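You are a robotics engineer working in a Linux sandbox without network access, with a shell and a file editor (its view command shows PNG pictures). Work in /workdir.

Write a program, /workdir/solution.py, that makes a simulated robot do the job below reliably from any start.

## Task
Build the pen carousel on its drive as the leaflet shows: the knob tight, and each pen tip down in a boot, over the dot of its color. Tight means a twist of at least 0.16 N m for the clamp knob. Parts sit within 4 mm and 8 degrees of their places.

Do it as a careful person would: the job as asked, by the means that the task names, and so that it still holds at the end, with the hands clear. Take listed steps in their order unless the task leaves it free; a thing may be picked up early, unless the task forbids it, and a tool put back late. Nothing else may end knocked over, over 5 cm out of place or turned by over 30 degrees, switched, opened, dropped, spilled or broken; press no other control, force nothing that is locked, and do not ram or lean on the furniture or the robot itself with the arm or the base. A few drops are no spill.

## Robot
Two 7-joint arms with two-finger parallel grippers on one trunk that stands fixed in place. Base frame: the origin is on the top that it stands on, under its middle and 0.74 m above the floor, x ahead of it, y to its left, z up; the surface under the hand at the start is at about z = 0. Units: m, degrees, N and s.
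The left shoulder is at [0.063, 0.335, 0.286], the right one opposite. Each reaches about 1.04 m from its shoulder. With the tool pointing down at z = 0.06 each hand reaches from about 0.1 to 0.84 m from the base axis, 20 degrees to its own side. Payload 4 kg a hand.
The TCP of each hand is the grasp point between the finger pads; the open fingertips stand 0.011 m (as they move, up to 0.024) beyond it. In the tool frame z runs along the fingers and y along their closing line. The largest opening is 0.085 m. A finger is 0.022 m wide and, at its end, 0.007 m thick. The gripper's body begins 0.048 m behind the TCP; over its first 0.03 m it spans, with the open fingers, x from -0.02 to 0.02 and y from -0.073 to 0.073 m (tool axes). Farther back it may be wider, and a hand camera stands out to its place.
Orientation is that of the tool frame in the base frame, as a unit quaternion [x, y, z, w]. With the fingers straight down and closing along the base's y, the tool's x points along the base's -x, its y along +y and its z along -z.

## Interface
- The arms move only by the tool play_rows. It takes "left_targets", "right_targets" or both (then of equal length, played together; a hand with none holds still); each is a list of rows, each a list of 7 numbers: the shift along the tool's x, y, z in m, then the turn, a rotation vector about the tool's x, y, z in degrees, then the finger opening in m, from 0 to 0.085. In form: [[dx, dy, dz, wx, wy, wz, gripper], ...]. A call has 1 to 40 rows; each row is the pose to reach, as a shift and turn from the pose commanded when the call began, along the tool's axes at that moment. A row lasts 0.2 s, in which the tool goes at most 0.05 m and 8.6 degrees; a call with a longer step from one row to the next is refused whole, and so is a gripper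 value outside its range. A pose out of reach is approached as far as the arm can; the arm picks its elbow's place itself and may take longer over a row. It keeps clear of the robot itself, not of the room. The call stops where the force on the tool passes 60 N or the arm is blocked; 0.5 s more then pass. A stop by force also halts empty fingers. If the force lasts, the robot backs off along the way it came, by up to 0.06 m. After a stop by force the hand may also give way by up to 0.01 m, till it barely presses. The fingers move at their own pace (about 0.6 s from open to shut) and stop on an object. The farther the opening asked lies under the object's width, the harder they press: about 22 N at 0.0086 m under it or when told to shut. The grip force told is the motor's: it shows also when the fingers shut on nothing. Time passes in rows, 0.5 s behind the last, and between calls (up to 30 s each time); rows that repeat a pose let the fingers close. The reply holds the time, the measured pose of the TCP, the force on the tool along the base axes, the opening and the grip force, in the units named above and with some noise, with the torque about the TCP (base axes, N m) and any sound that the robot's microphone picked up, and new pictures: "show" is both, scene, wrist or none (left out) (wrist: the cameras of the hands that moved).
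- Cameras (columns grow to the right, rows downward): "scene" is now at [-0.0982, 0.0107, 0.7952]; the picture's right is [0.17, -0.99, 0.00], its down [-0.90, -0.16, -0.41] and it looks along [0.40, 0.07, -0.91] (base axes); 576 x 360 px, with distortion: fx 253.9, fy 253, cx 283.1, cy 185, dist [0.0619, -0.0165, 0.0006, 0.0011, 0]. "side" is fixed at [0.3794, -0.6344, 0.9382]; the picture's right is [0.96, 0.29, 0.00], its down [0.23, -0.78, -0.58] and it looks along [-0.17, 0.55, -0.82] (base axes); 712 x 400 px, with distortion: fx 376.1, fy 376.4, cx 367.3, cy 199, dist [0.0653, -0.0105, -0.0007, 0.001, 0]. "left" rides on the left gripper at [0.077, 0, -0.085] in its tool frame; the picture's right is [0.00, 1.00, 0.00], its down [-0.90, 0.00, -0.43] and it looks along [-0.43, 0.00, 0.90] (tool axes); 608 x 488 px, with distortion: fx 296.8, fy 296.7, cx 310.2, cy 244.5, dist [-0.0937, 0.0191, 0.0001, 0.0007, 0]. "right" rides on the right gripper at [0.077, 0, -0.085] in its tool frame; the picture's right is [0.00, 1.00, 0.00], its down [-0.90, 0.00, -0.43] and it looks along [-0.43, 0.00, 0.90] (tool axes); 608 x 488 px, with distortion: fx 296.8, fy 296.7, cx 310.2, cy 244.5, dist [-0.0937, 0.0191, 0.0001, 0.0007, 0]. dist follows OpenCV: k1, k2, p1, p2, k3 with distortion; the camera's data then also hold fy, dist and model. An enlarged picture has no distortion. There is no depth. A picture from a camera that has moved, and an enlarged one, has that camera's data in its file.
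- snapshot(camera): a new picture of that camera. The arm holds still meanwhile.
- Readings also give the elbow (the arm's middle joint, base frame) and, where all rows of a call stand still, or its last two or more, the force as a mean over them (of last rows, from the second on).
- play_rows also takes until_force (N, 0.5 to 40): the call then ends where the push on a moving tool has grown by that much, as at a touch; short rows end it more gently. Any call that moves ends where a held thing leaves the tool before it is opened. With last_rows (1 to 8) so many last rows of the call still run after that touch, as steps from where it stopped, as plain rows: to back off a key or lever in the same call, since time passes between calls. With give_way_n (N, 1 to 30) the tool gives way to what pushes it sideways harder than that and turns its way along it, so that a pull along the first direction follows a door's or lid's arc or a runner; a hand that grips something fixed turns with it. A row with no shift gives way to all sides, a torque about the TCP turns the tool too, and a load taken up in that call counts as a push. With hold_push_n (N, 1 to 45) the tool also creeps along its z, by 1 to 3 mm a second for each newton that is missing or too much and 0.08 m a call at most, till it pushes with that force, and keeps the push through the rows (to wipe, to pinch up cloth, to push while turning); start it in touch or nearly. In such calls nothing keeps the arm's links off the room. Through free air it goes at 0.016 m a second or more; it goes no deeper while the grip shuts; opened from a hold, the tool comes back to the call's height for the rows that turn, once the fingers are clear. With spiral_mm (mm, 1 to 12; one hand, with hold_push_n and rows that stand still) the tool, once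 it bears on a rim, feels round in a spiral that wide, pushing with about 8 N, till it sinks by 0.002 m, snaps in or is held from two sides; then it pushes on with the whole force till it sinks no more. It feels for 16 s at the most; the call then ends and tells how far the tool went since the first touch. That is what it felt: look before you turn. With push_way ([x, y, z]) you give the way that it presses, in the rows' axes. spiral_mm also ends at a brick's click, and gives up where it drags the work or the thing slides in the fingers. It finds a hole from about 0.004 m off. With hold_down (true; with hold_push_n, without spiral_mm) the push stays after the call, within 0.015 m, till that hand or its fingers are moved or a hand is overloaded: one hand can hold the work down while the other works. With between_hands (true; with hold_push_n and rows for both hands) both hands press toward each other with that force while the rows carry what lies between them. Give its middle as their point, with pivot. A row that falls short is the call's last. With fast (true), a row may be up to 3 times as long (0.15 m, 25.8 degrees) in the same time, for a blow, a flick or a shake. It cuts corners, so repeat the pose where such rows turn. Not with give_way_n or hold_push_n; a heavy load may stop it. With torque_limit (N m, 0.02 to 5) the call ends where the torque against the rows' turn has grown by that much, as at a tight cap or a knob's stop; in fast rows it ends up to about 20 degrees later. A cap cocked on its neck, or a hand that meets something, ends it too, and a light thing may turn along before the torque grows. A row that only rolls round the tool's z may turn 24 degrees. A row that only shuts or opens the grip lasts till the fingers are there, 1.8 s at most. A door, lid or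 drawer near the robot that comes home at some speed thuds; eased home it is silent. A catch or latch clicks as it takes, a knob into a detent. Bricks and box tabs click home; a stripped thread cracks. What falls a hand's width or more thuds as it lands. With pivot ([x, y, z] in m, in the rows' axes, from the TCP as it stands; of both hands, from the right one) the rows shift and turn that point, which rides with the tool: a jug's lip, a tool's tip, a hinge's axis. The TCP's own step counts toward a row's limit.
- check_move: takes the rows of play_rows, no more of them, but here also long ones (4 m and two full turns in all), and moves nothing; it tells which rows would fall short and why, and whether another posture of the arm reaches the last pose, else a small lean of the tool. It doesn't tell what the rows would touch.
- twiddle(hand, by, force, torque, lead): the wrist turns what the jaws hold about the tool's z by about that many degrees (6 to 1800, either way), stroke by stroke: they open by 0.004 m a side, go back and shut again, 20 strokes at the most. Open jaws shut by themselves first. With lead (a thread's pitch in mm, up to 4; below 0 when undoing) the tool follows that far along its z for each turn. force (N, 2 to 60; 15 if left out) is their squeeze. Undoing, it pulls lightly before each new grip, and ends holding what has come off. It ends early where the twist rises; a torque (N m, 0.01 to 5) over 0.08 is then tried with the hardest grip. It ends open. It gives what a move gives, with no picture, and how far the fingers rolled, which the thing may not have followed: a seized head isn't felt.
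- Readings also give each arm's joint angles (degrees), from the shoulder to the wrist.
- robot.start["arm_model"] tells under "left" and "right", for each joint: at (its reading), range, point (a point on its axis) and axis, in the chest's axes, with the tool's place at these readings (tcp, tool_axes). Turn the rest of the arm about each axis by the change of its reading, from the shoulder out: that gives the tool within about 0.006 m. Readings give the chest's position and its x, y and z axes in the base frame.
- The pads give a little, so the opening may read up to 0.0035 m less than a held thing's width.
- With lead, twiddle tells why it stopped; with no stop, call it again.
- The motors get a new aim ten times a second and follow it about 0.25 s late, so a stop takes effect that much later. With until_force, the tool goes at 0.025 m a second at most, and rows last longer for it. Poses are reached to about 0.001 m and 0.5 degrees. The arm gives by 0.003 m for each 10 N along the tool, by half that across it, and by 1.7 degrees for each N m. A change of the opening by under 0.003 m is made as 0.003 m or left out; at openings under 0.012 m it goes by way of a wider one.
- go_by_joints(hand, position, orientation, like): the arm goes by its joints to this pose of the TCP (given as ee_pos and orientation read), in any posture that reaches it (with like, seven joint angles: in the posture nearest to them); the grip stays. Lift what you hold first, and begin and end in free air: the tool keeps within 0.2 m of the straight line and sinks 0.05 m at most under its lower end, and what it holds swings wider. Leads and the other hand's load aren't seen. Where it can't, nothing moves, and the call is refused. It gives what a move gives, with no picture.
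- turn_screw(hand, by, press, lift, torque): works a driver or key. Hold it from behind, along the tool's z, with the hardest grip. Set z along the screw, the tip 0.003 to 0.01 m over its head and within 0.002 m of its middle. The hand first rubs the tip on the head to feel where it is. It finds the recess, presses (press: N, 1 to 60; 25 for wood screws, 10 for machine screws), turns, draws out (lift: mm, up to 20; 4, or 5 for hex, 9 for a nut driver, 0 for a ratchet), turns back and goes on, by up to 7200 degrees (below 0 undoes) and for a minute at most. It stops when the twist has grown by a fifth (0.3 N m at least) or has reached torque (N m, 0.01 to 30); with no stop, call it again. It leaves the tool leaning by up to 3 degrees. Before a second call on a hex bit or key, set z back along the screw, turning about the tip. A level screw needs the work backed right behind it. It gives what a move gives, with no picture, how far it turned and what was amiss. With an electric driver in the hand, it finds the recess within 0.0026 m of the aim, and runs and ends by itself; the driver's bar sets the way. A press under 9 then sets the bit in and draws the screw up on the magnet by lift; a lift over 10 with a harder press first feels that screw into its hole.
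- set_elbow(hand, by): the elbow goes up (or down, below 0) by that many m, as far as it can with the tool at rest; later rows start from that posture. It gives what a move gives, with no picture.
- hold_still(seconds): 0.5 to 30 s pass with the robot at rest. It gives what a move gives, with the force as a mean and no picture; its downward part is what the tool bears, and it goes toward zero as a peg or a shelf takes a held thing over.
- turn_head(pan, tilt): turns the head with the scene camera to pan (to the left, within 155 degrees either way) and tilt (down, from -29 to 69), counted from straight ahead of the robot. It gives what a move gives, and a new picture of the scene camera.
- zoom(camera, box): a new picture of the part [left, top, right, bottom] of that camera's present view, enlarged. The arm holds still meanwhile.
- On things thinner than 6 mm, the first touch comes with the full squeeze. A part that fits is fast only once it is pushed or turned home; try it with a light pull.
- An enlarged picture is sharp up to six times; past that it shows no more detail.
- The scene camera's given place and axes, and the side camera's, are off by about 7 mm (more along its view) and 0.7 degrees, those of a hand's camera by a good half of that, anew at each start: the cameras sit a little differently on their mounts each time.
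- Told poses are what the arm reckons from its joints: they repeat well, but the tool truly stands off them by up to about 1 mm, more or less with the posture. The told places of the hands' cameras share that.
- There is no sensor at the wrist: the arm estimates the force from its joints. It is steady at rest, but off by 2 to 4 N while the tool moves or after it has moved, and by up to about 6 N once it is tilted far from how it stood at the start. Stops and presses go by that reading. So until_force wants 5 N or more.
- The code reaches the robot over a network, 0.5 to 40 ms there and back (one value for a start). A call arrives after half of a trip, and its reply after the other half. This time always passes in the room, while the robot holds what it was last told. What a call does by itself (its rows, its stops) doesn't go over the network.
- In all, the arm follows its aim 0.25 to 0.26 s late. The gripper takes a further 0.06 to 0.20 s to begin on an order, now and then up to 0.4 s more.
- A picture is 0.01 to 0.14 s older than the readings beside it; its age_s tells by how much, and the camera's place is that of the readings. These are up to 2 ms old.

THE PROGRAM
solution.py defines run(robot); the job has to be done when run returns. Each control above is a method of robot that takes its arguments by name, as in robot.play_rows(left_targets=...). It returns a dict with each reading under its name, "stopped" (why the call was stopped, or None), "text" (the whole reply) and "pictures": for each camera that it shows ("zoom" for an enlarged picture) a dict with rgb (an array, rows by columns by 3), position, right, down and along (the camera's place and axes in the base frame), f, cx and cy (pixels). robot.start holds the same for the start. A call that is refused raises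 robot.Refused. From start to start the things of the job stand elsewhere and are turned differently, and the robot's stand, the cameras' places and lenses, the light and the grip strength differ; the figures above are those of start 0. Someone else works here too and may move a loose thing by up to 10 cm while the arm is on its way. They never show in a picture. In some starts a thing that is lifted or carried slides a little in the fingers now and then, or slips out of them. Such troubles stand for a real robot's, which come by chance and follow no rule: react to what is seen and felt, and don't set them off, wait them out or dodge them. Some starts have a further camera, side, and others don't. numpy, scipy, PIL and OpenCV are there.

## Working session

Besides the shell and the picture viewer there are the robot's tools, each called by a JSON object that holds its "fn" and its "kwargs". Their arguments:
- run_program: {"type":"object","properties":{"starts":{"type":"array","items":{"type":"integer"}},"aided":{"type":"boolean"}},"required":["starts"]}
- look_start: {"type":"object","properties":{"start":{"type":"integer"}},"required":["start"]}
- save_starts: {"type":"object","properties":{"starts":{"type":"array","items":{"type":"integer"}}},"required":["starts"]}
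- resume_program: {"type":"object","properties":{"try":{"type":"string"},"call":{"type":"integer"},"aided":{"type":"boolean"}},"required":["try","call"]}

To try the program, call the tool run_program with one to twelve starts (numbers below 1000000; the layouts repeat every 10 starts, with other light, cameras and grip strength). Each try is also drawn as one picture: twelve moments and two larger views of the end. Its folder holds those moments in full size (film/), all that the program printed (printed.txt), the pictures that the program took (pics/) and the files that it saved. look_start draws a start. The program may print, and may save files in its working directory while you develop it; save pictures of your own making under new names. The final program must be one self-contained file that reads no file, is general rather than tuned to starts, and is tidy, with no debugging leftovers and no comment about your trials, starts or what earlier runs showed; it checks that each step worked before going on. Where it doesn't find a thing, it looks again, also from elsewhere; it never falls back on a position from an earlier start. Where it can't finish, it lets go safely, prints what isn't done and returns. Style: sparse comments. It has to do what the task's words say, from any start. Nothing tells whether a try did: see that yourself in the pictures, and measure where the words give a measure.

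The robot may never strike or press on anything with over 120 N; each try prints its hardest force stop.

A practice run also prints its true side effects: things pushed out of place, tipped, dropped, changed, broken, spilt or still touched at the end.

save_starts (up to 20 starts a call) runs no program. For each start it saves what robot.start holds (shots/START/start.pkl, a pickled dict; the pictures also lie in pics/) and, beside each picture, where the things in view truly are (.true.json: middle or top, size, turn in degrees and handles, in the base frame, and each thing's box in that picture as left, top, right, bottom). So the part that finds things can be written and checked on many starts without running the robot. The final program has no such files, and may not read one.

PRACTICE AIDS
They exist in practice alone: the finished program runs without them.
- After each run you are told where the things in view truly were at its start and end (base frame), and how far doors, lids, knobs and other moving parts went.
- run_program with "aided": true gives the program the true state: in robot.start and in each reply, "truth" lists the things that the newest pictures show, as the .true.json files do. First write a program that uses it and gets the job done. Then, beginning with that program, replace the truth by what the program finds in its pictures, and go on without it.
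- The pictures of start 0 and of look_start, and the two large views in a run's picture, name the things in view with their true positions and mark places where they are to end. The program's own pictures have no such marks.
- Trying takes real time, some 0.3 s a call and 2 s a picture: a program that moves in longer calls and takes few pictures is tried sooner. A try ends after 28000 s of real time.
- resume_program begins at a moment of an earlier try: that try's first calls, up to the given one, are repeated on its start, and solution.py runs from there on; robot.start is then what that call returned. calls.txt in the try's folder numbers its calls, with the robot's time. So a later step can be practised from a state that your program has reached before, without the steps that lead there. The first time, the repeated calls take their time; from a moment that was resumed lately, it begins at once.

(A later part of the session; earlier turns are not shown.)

View /workdir/v/mm0.png

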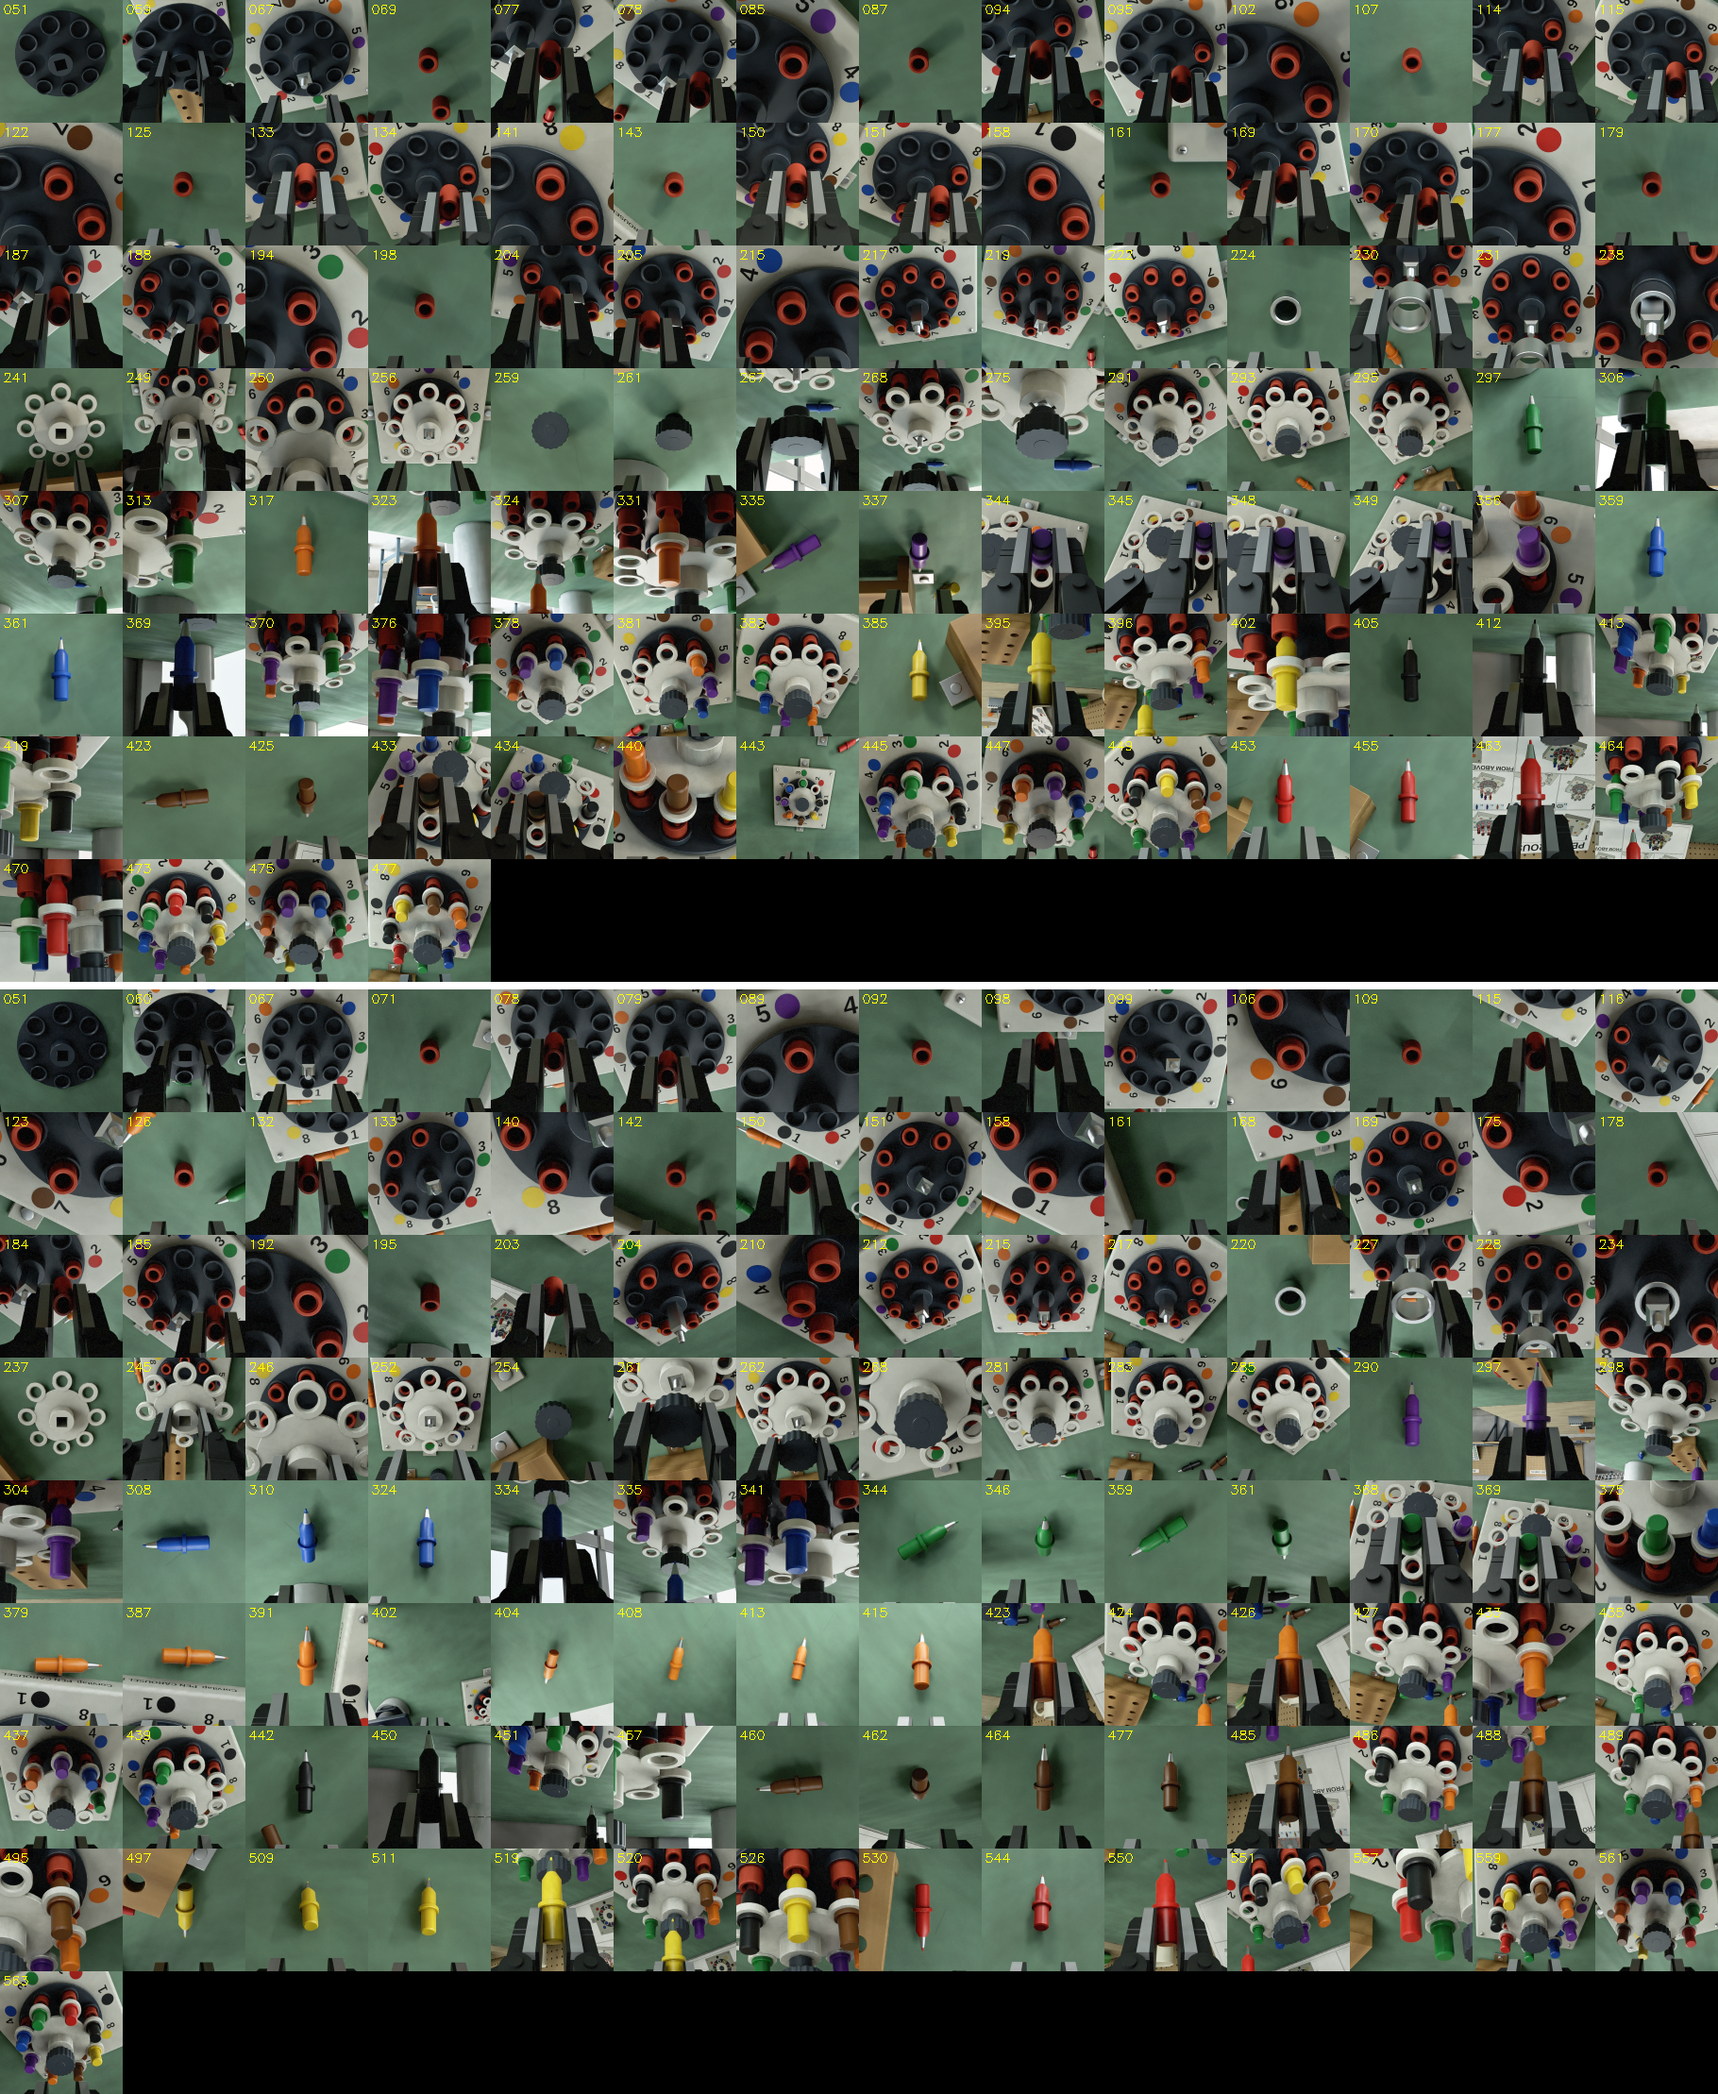

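View /workdir/v/mm1.png

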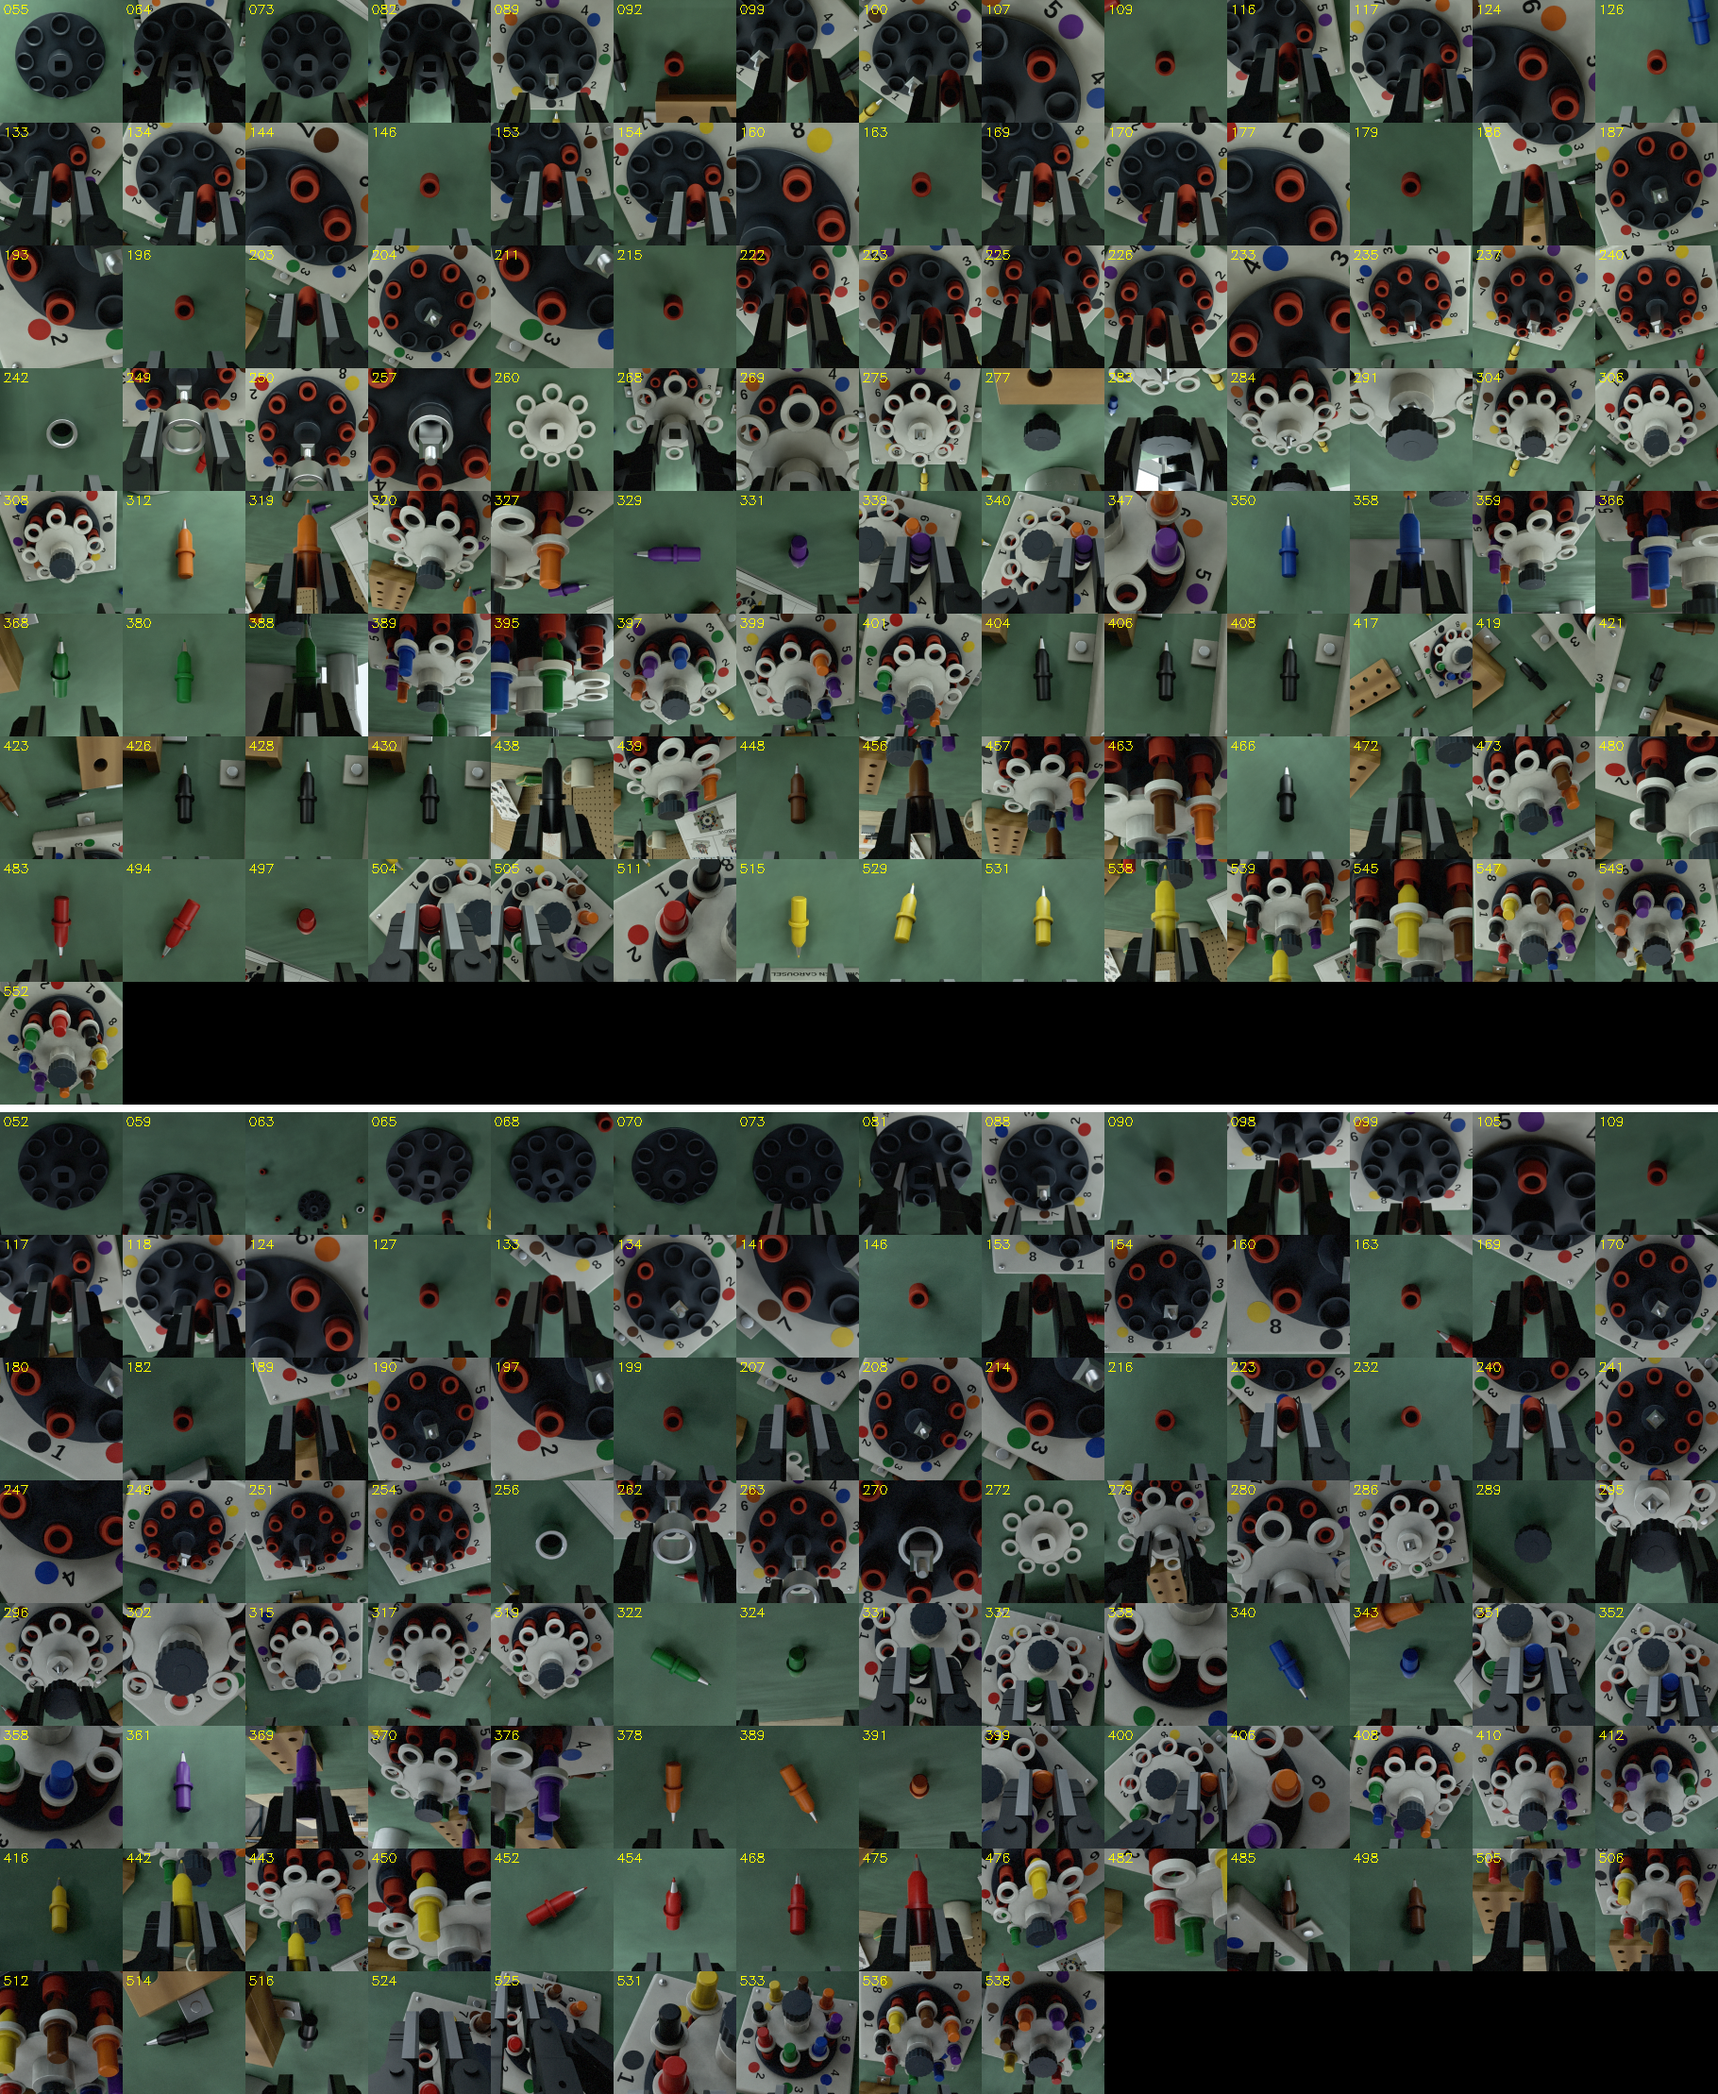

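View /workdir/v/mm2.png

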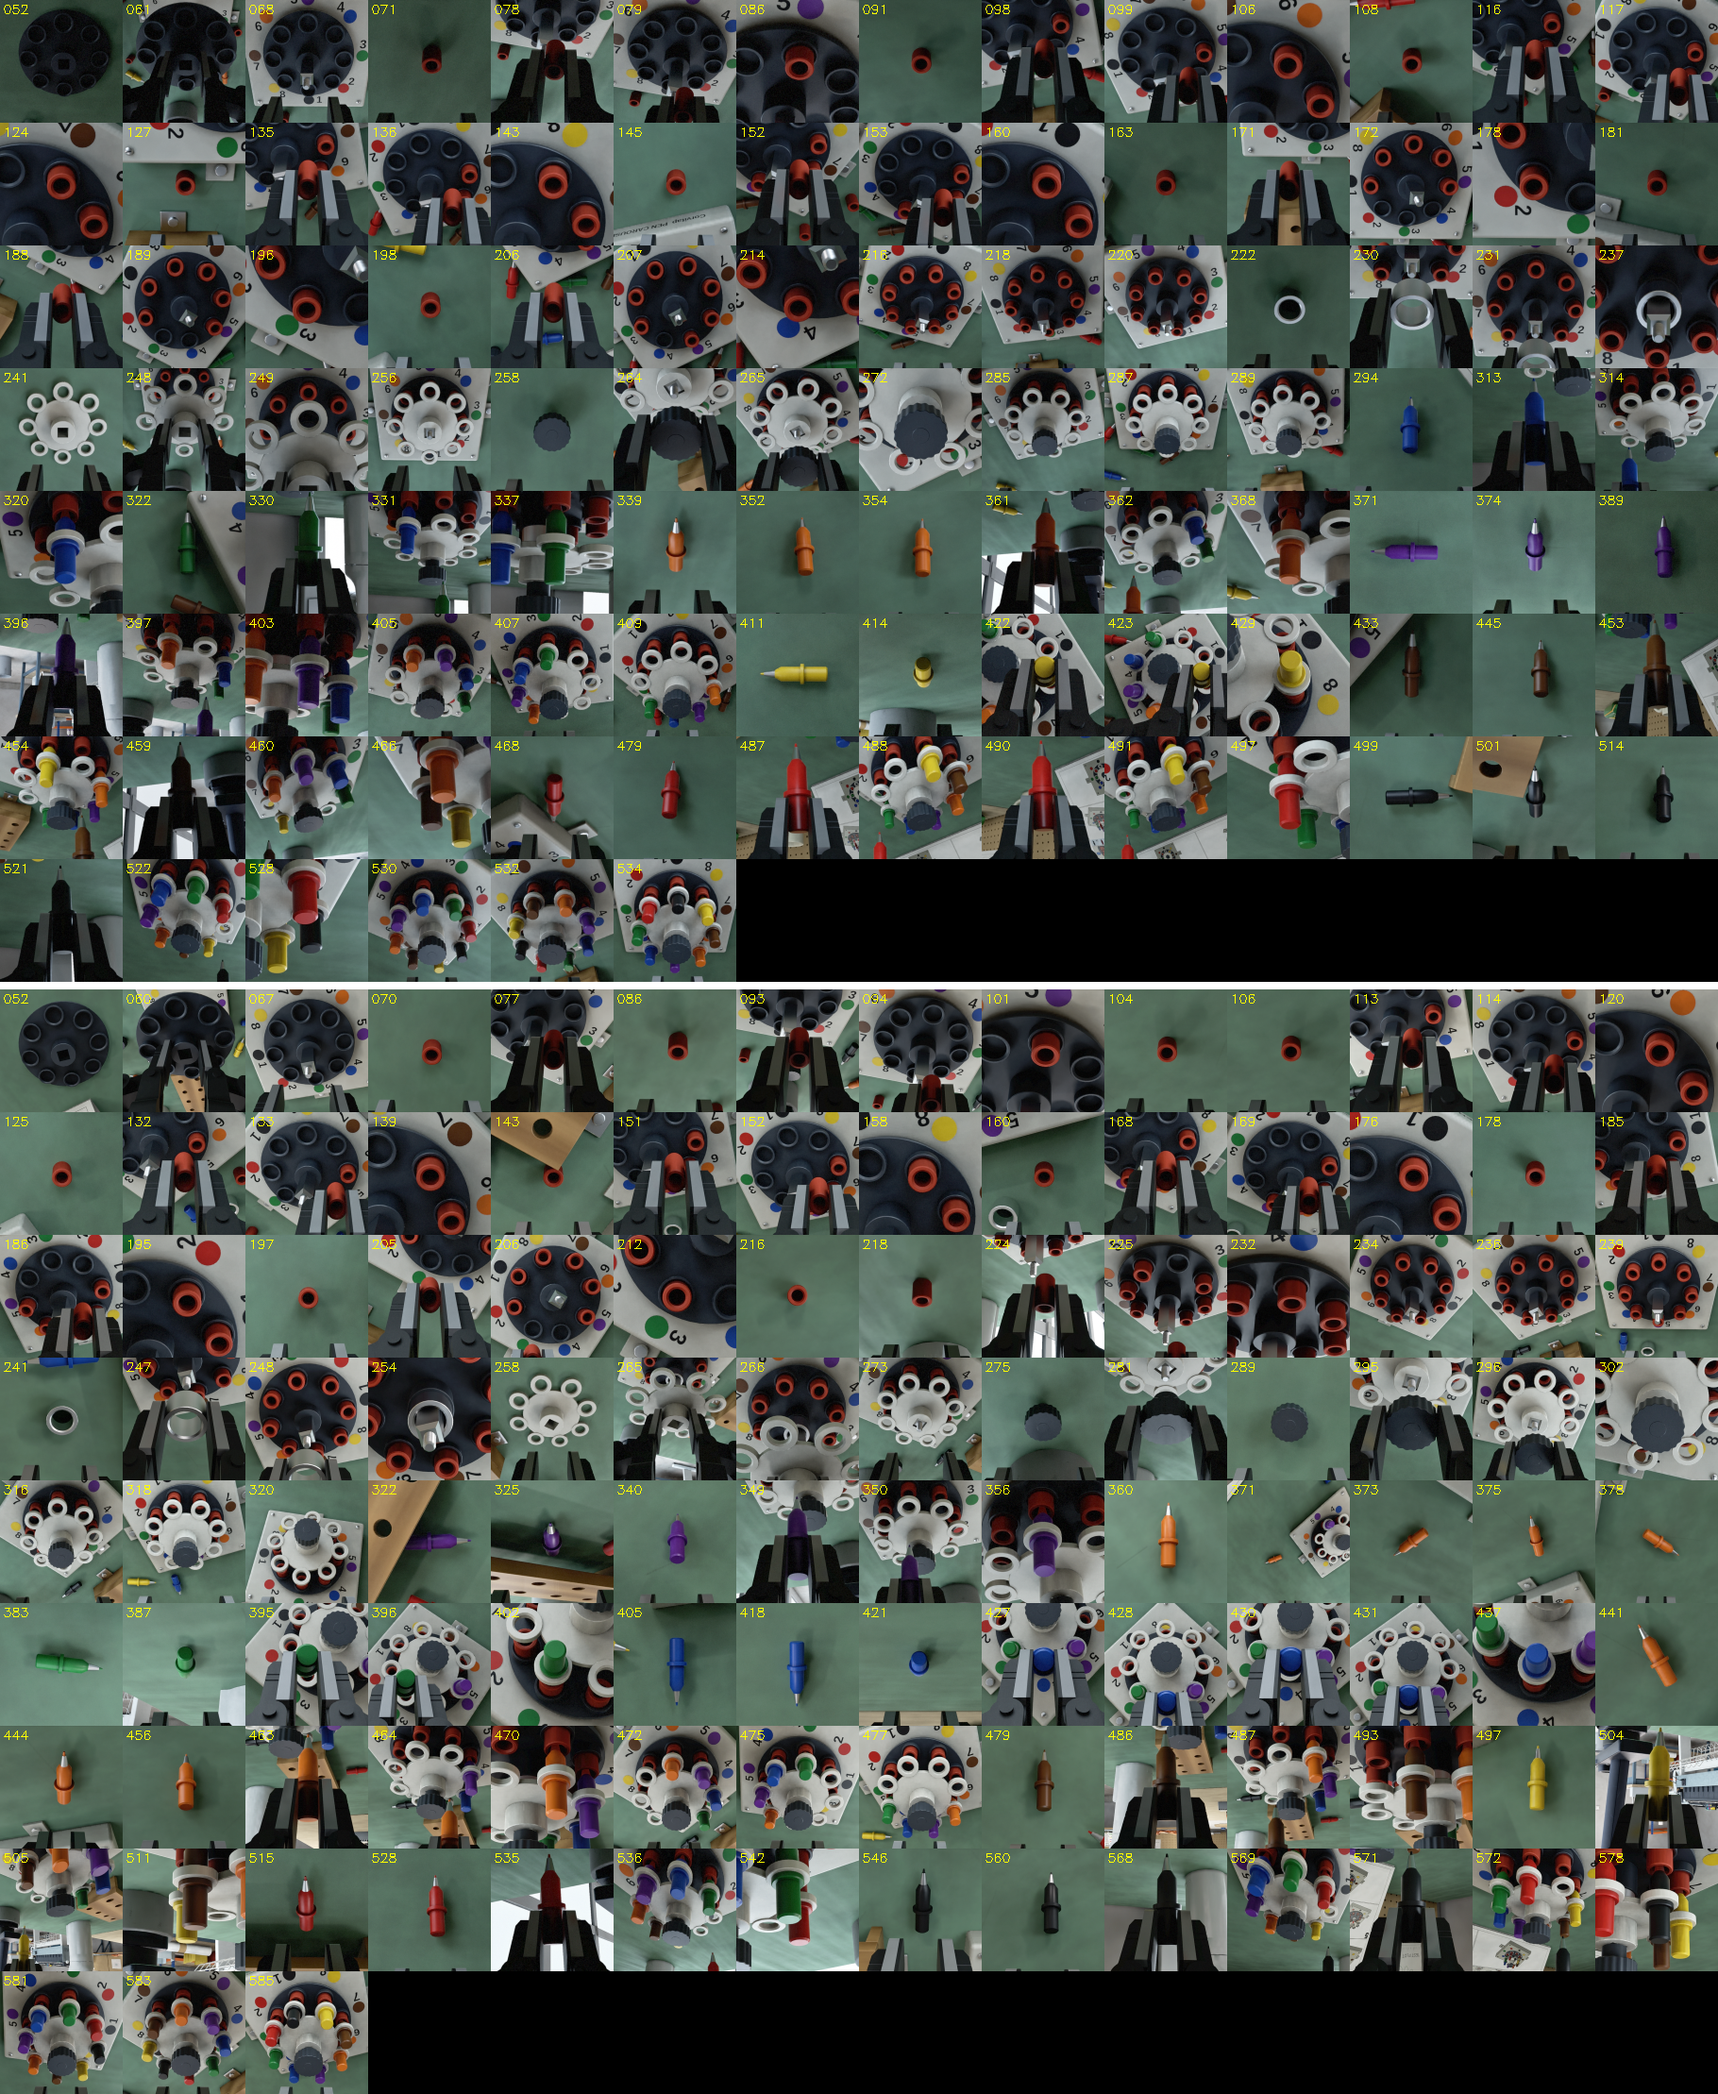

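View /workdir/v/mm3.png

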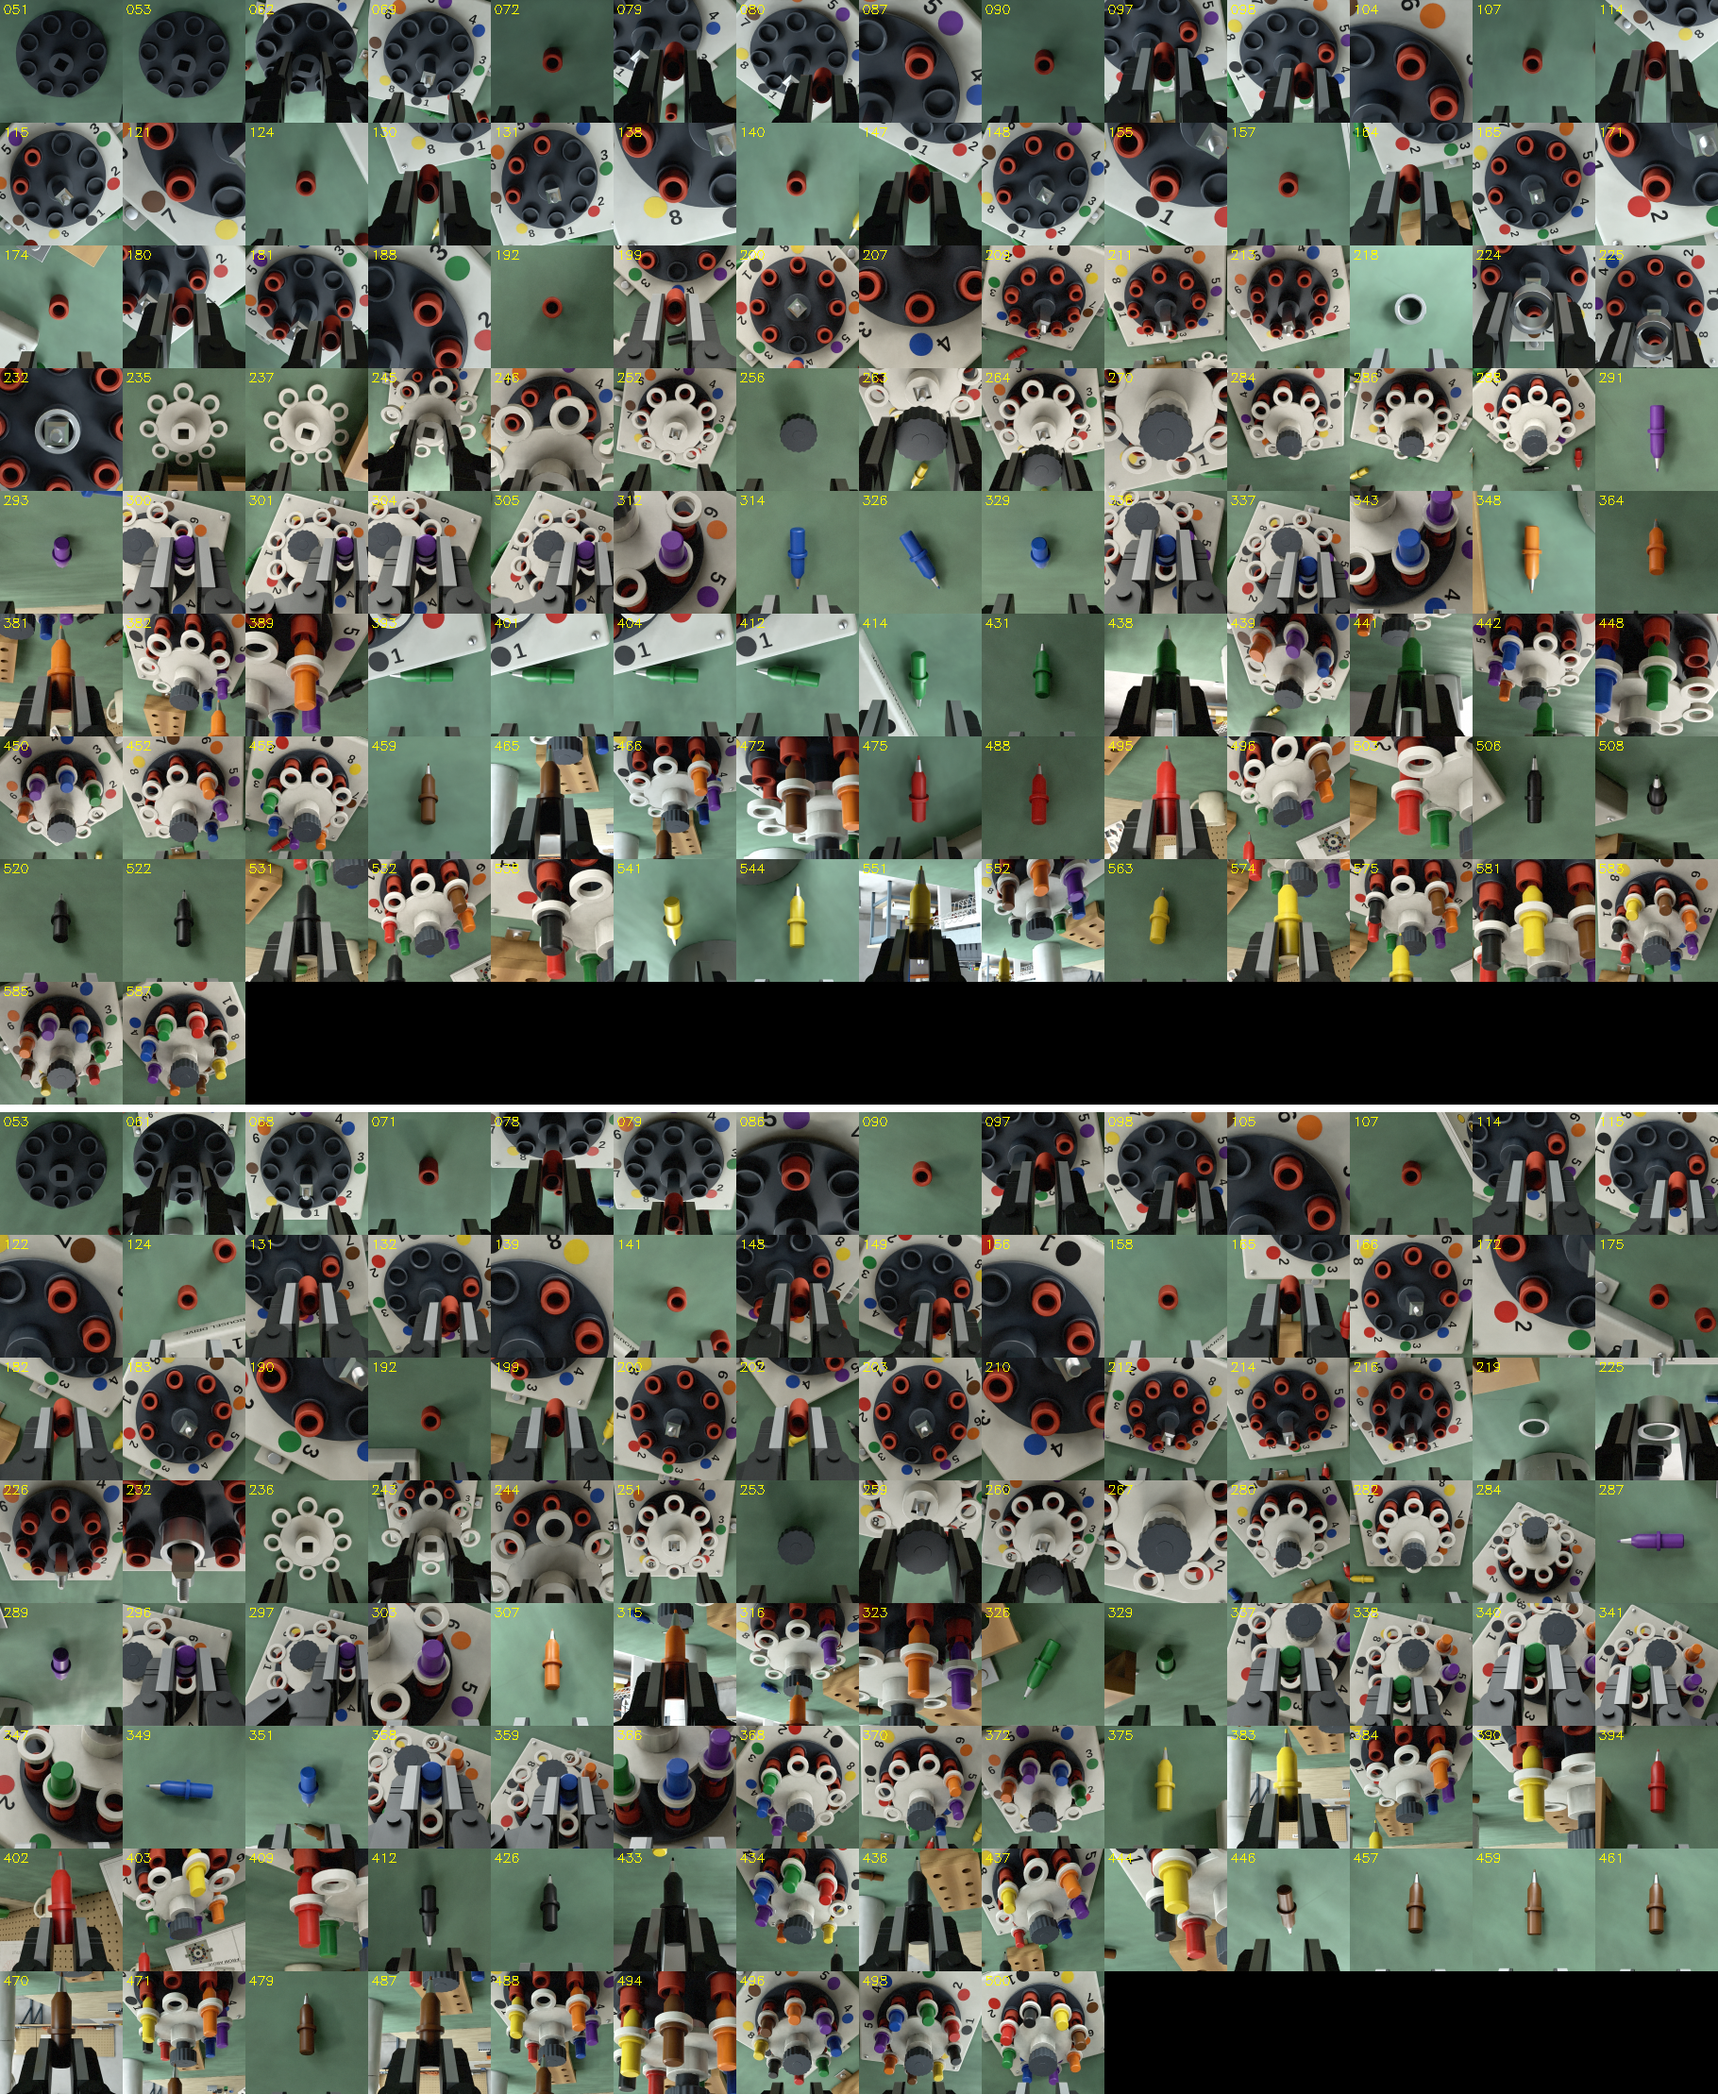

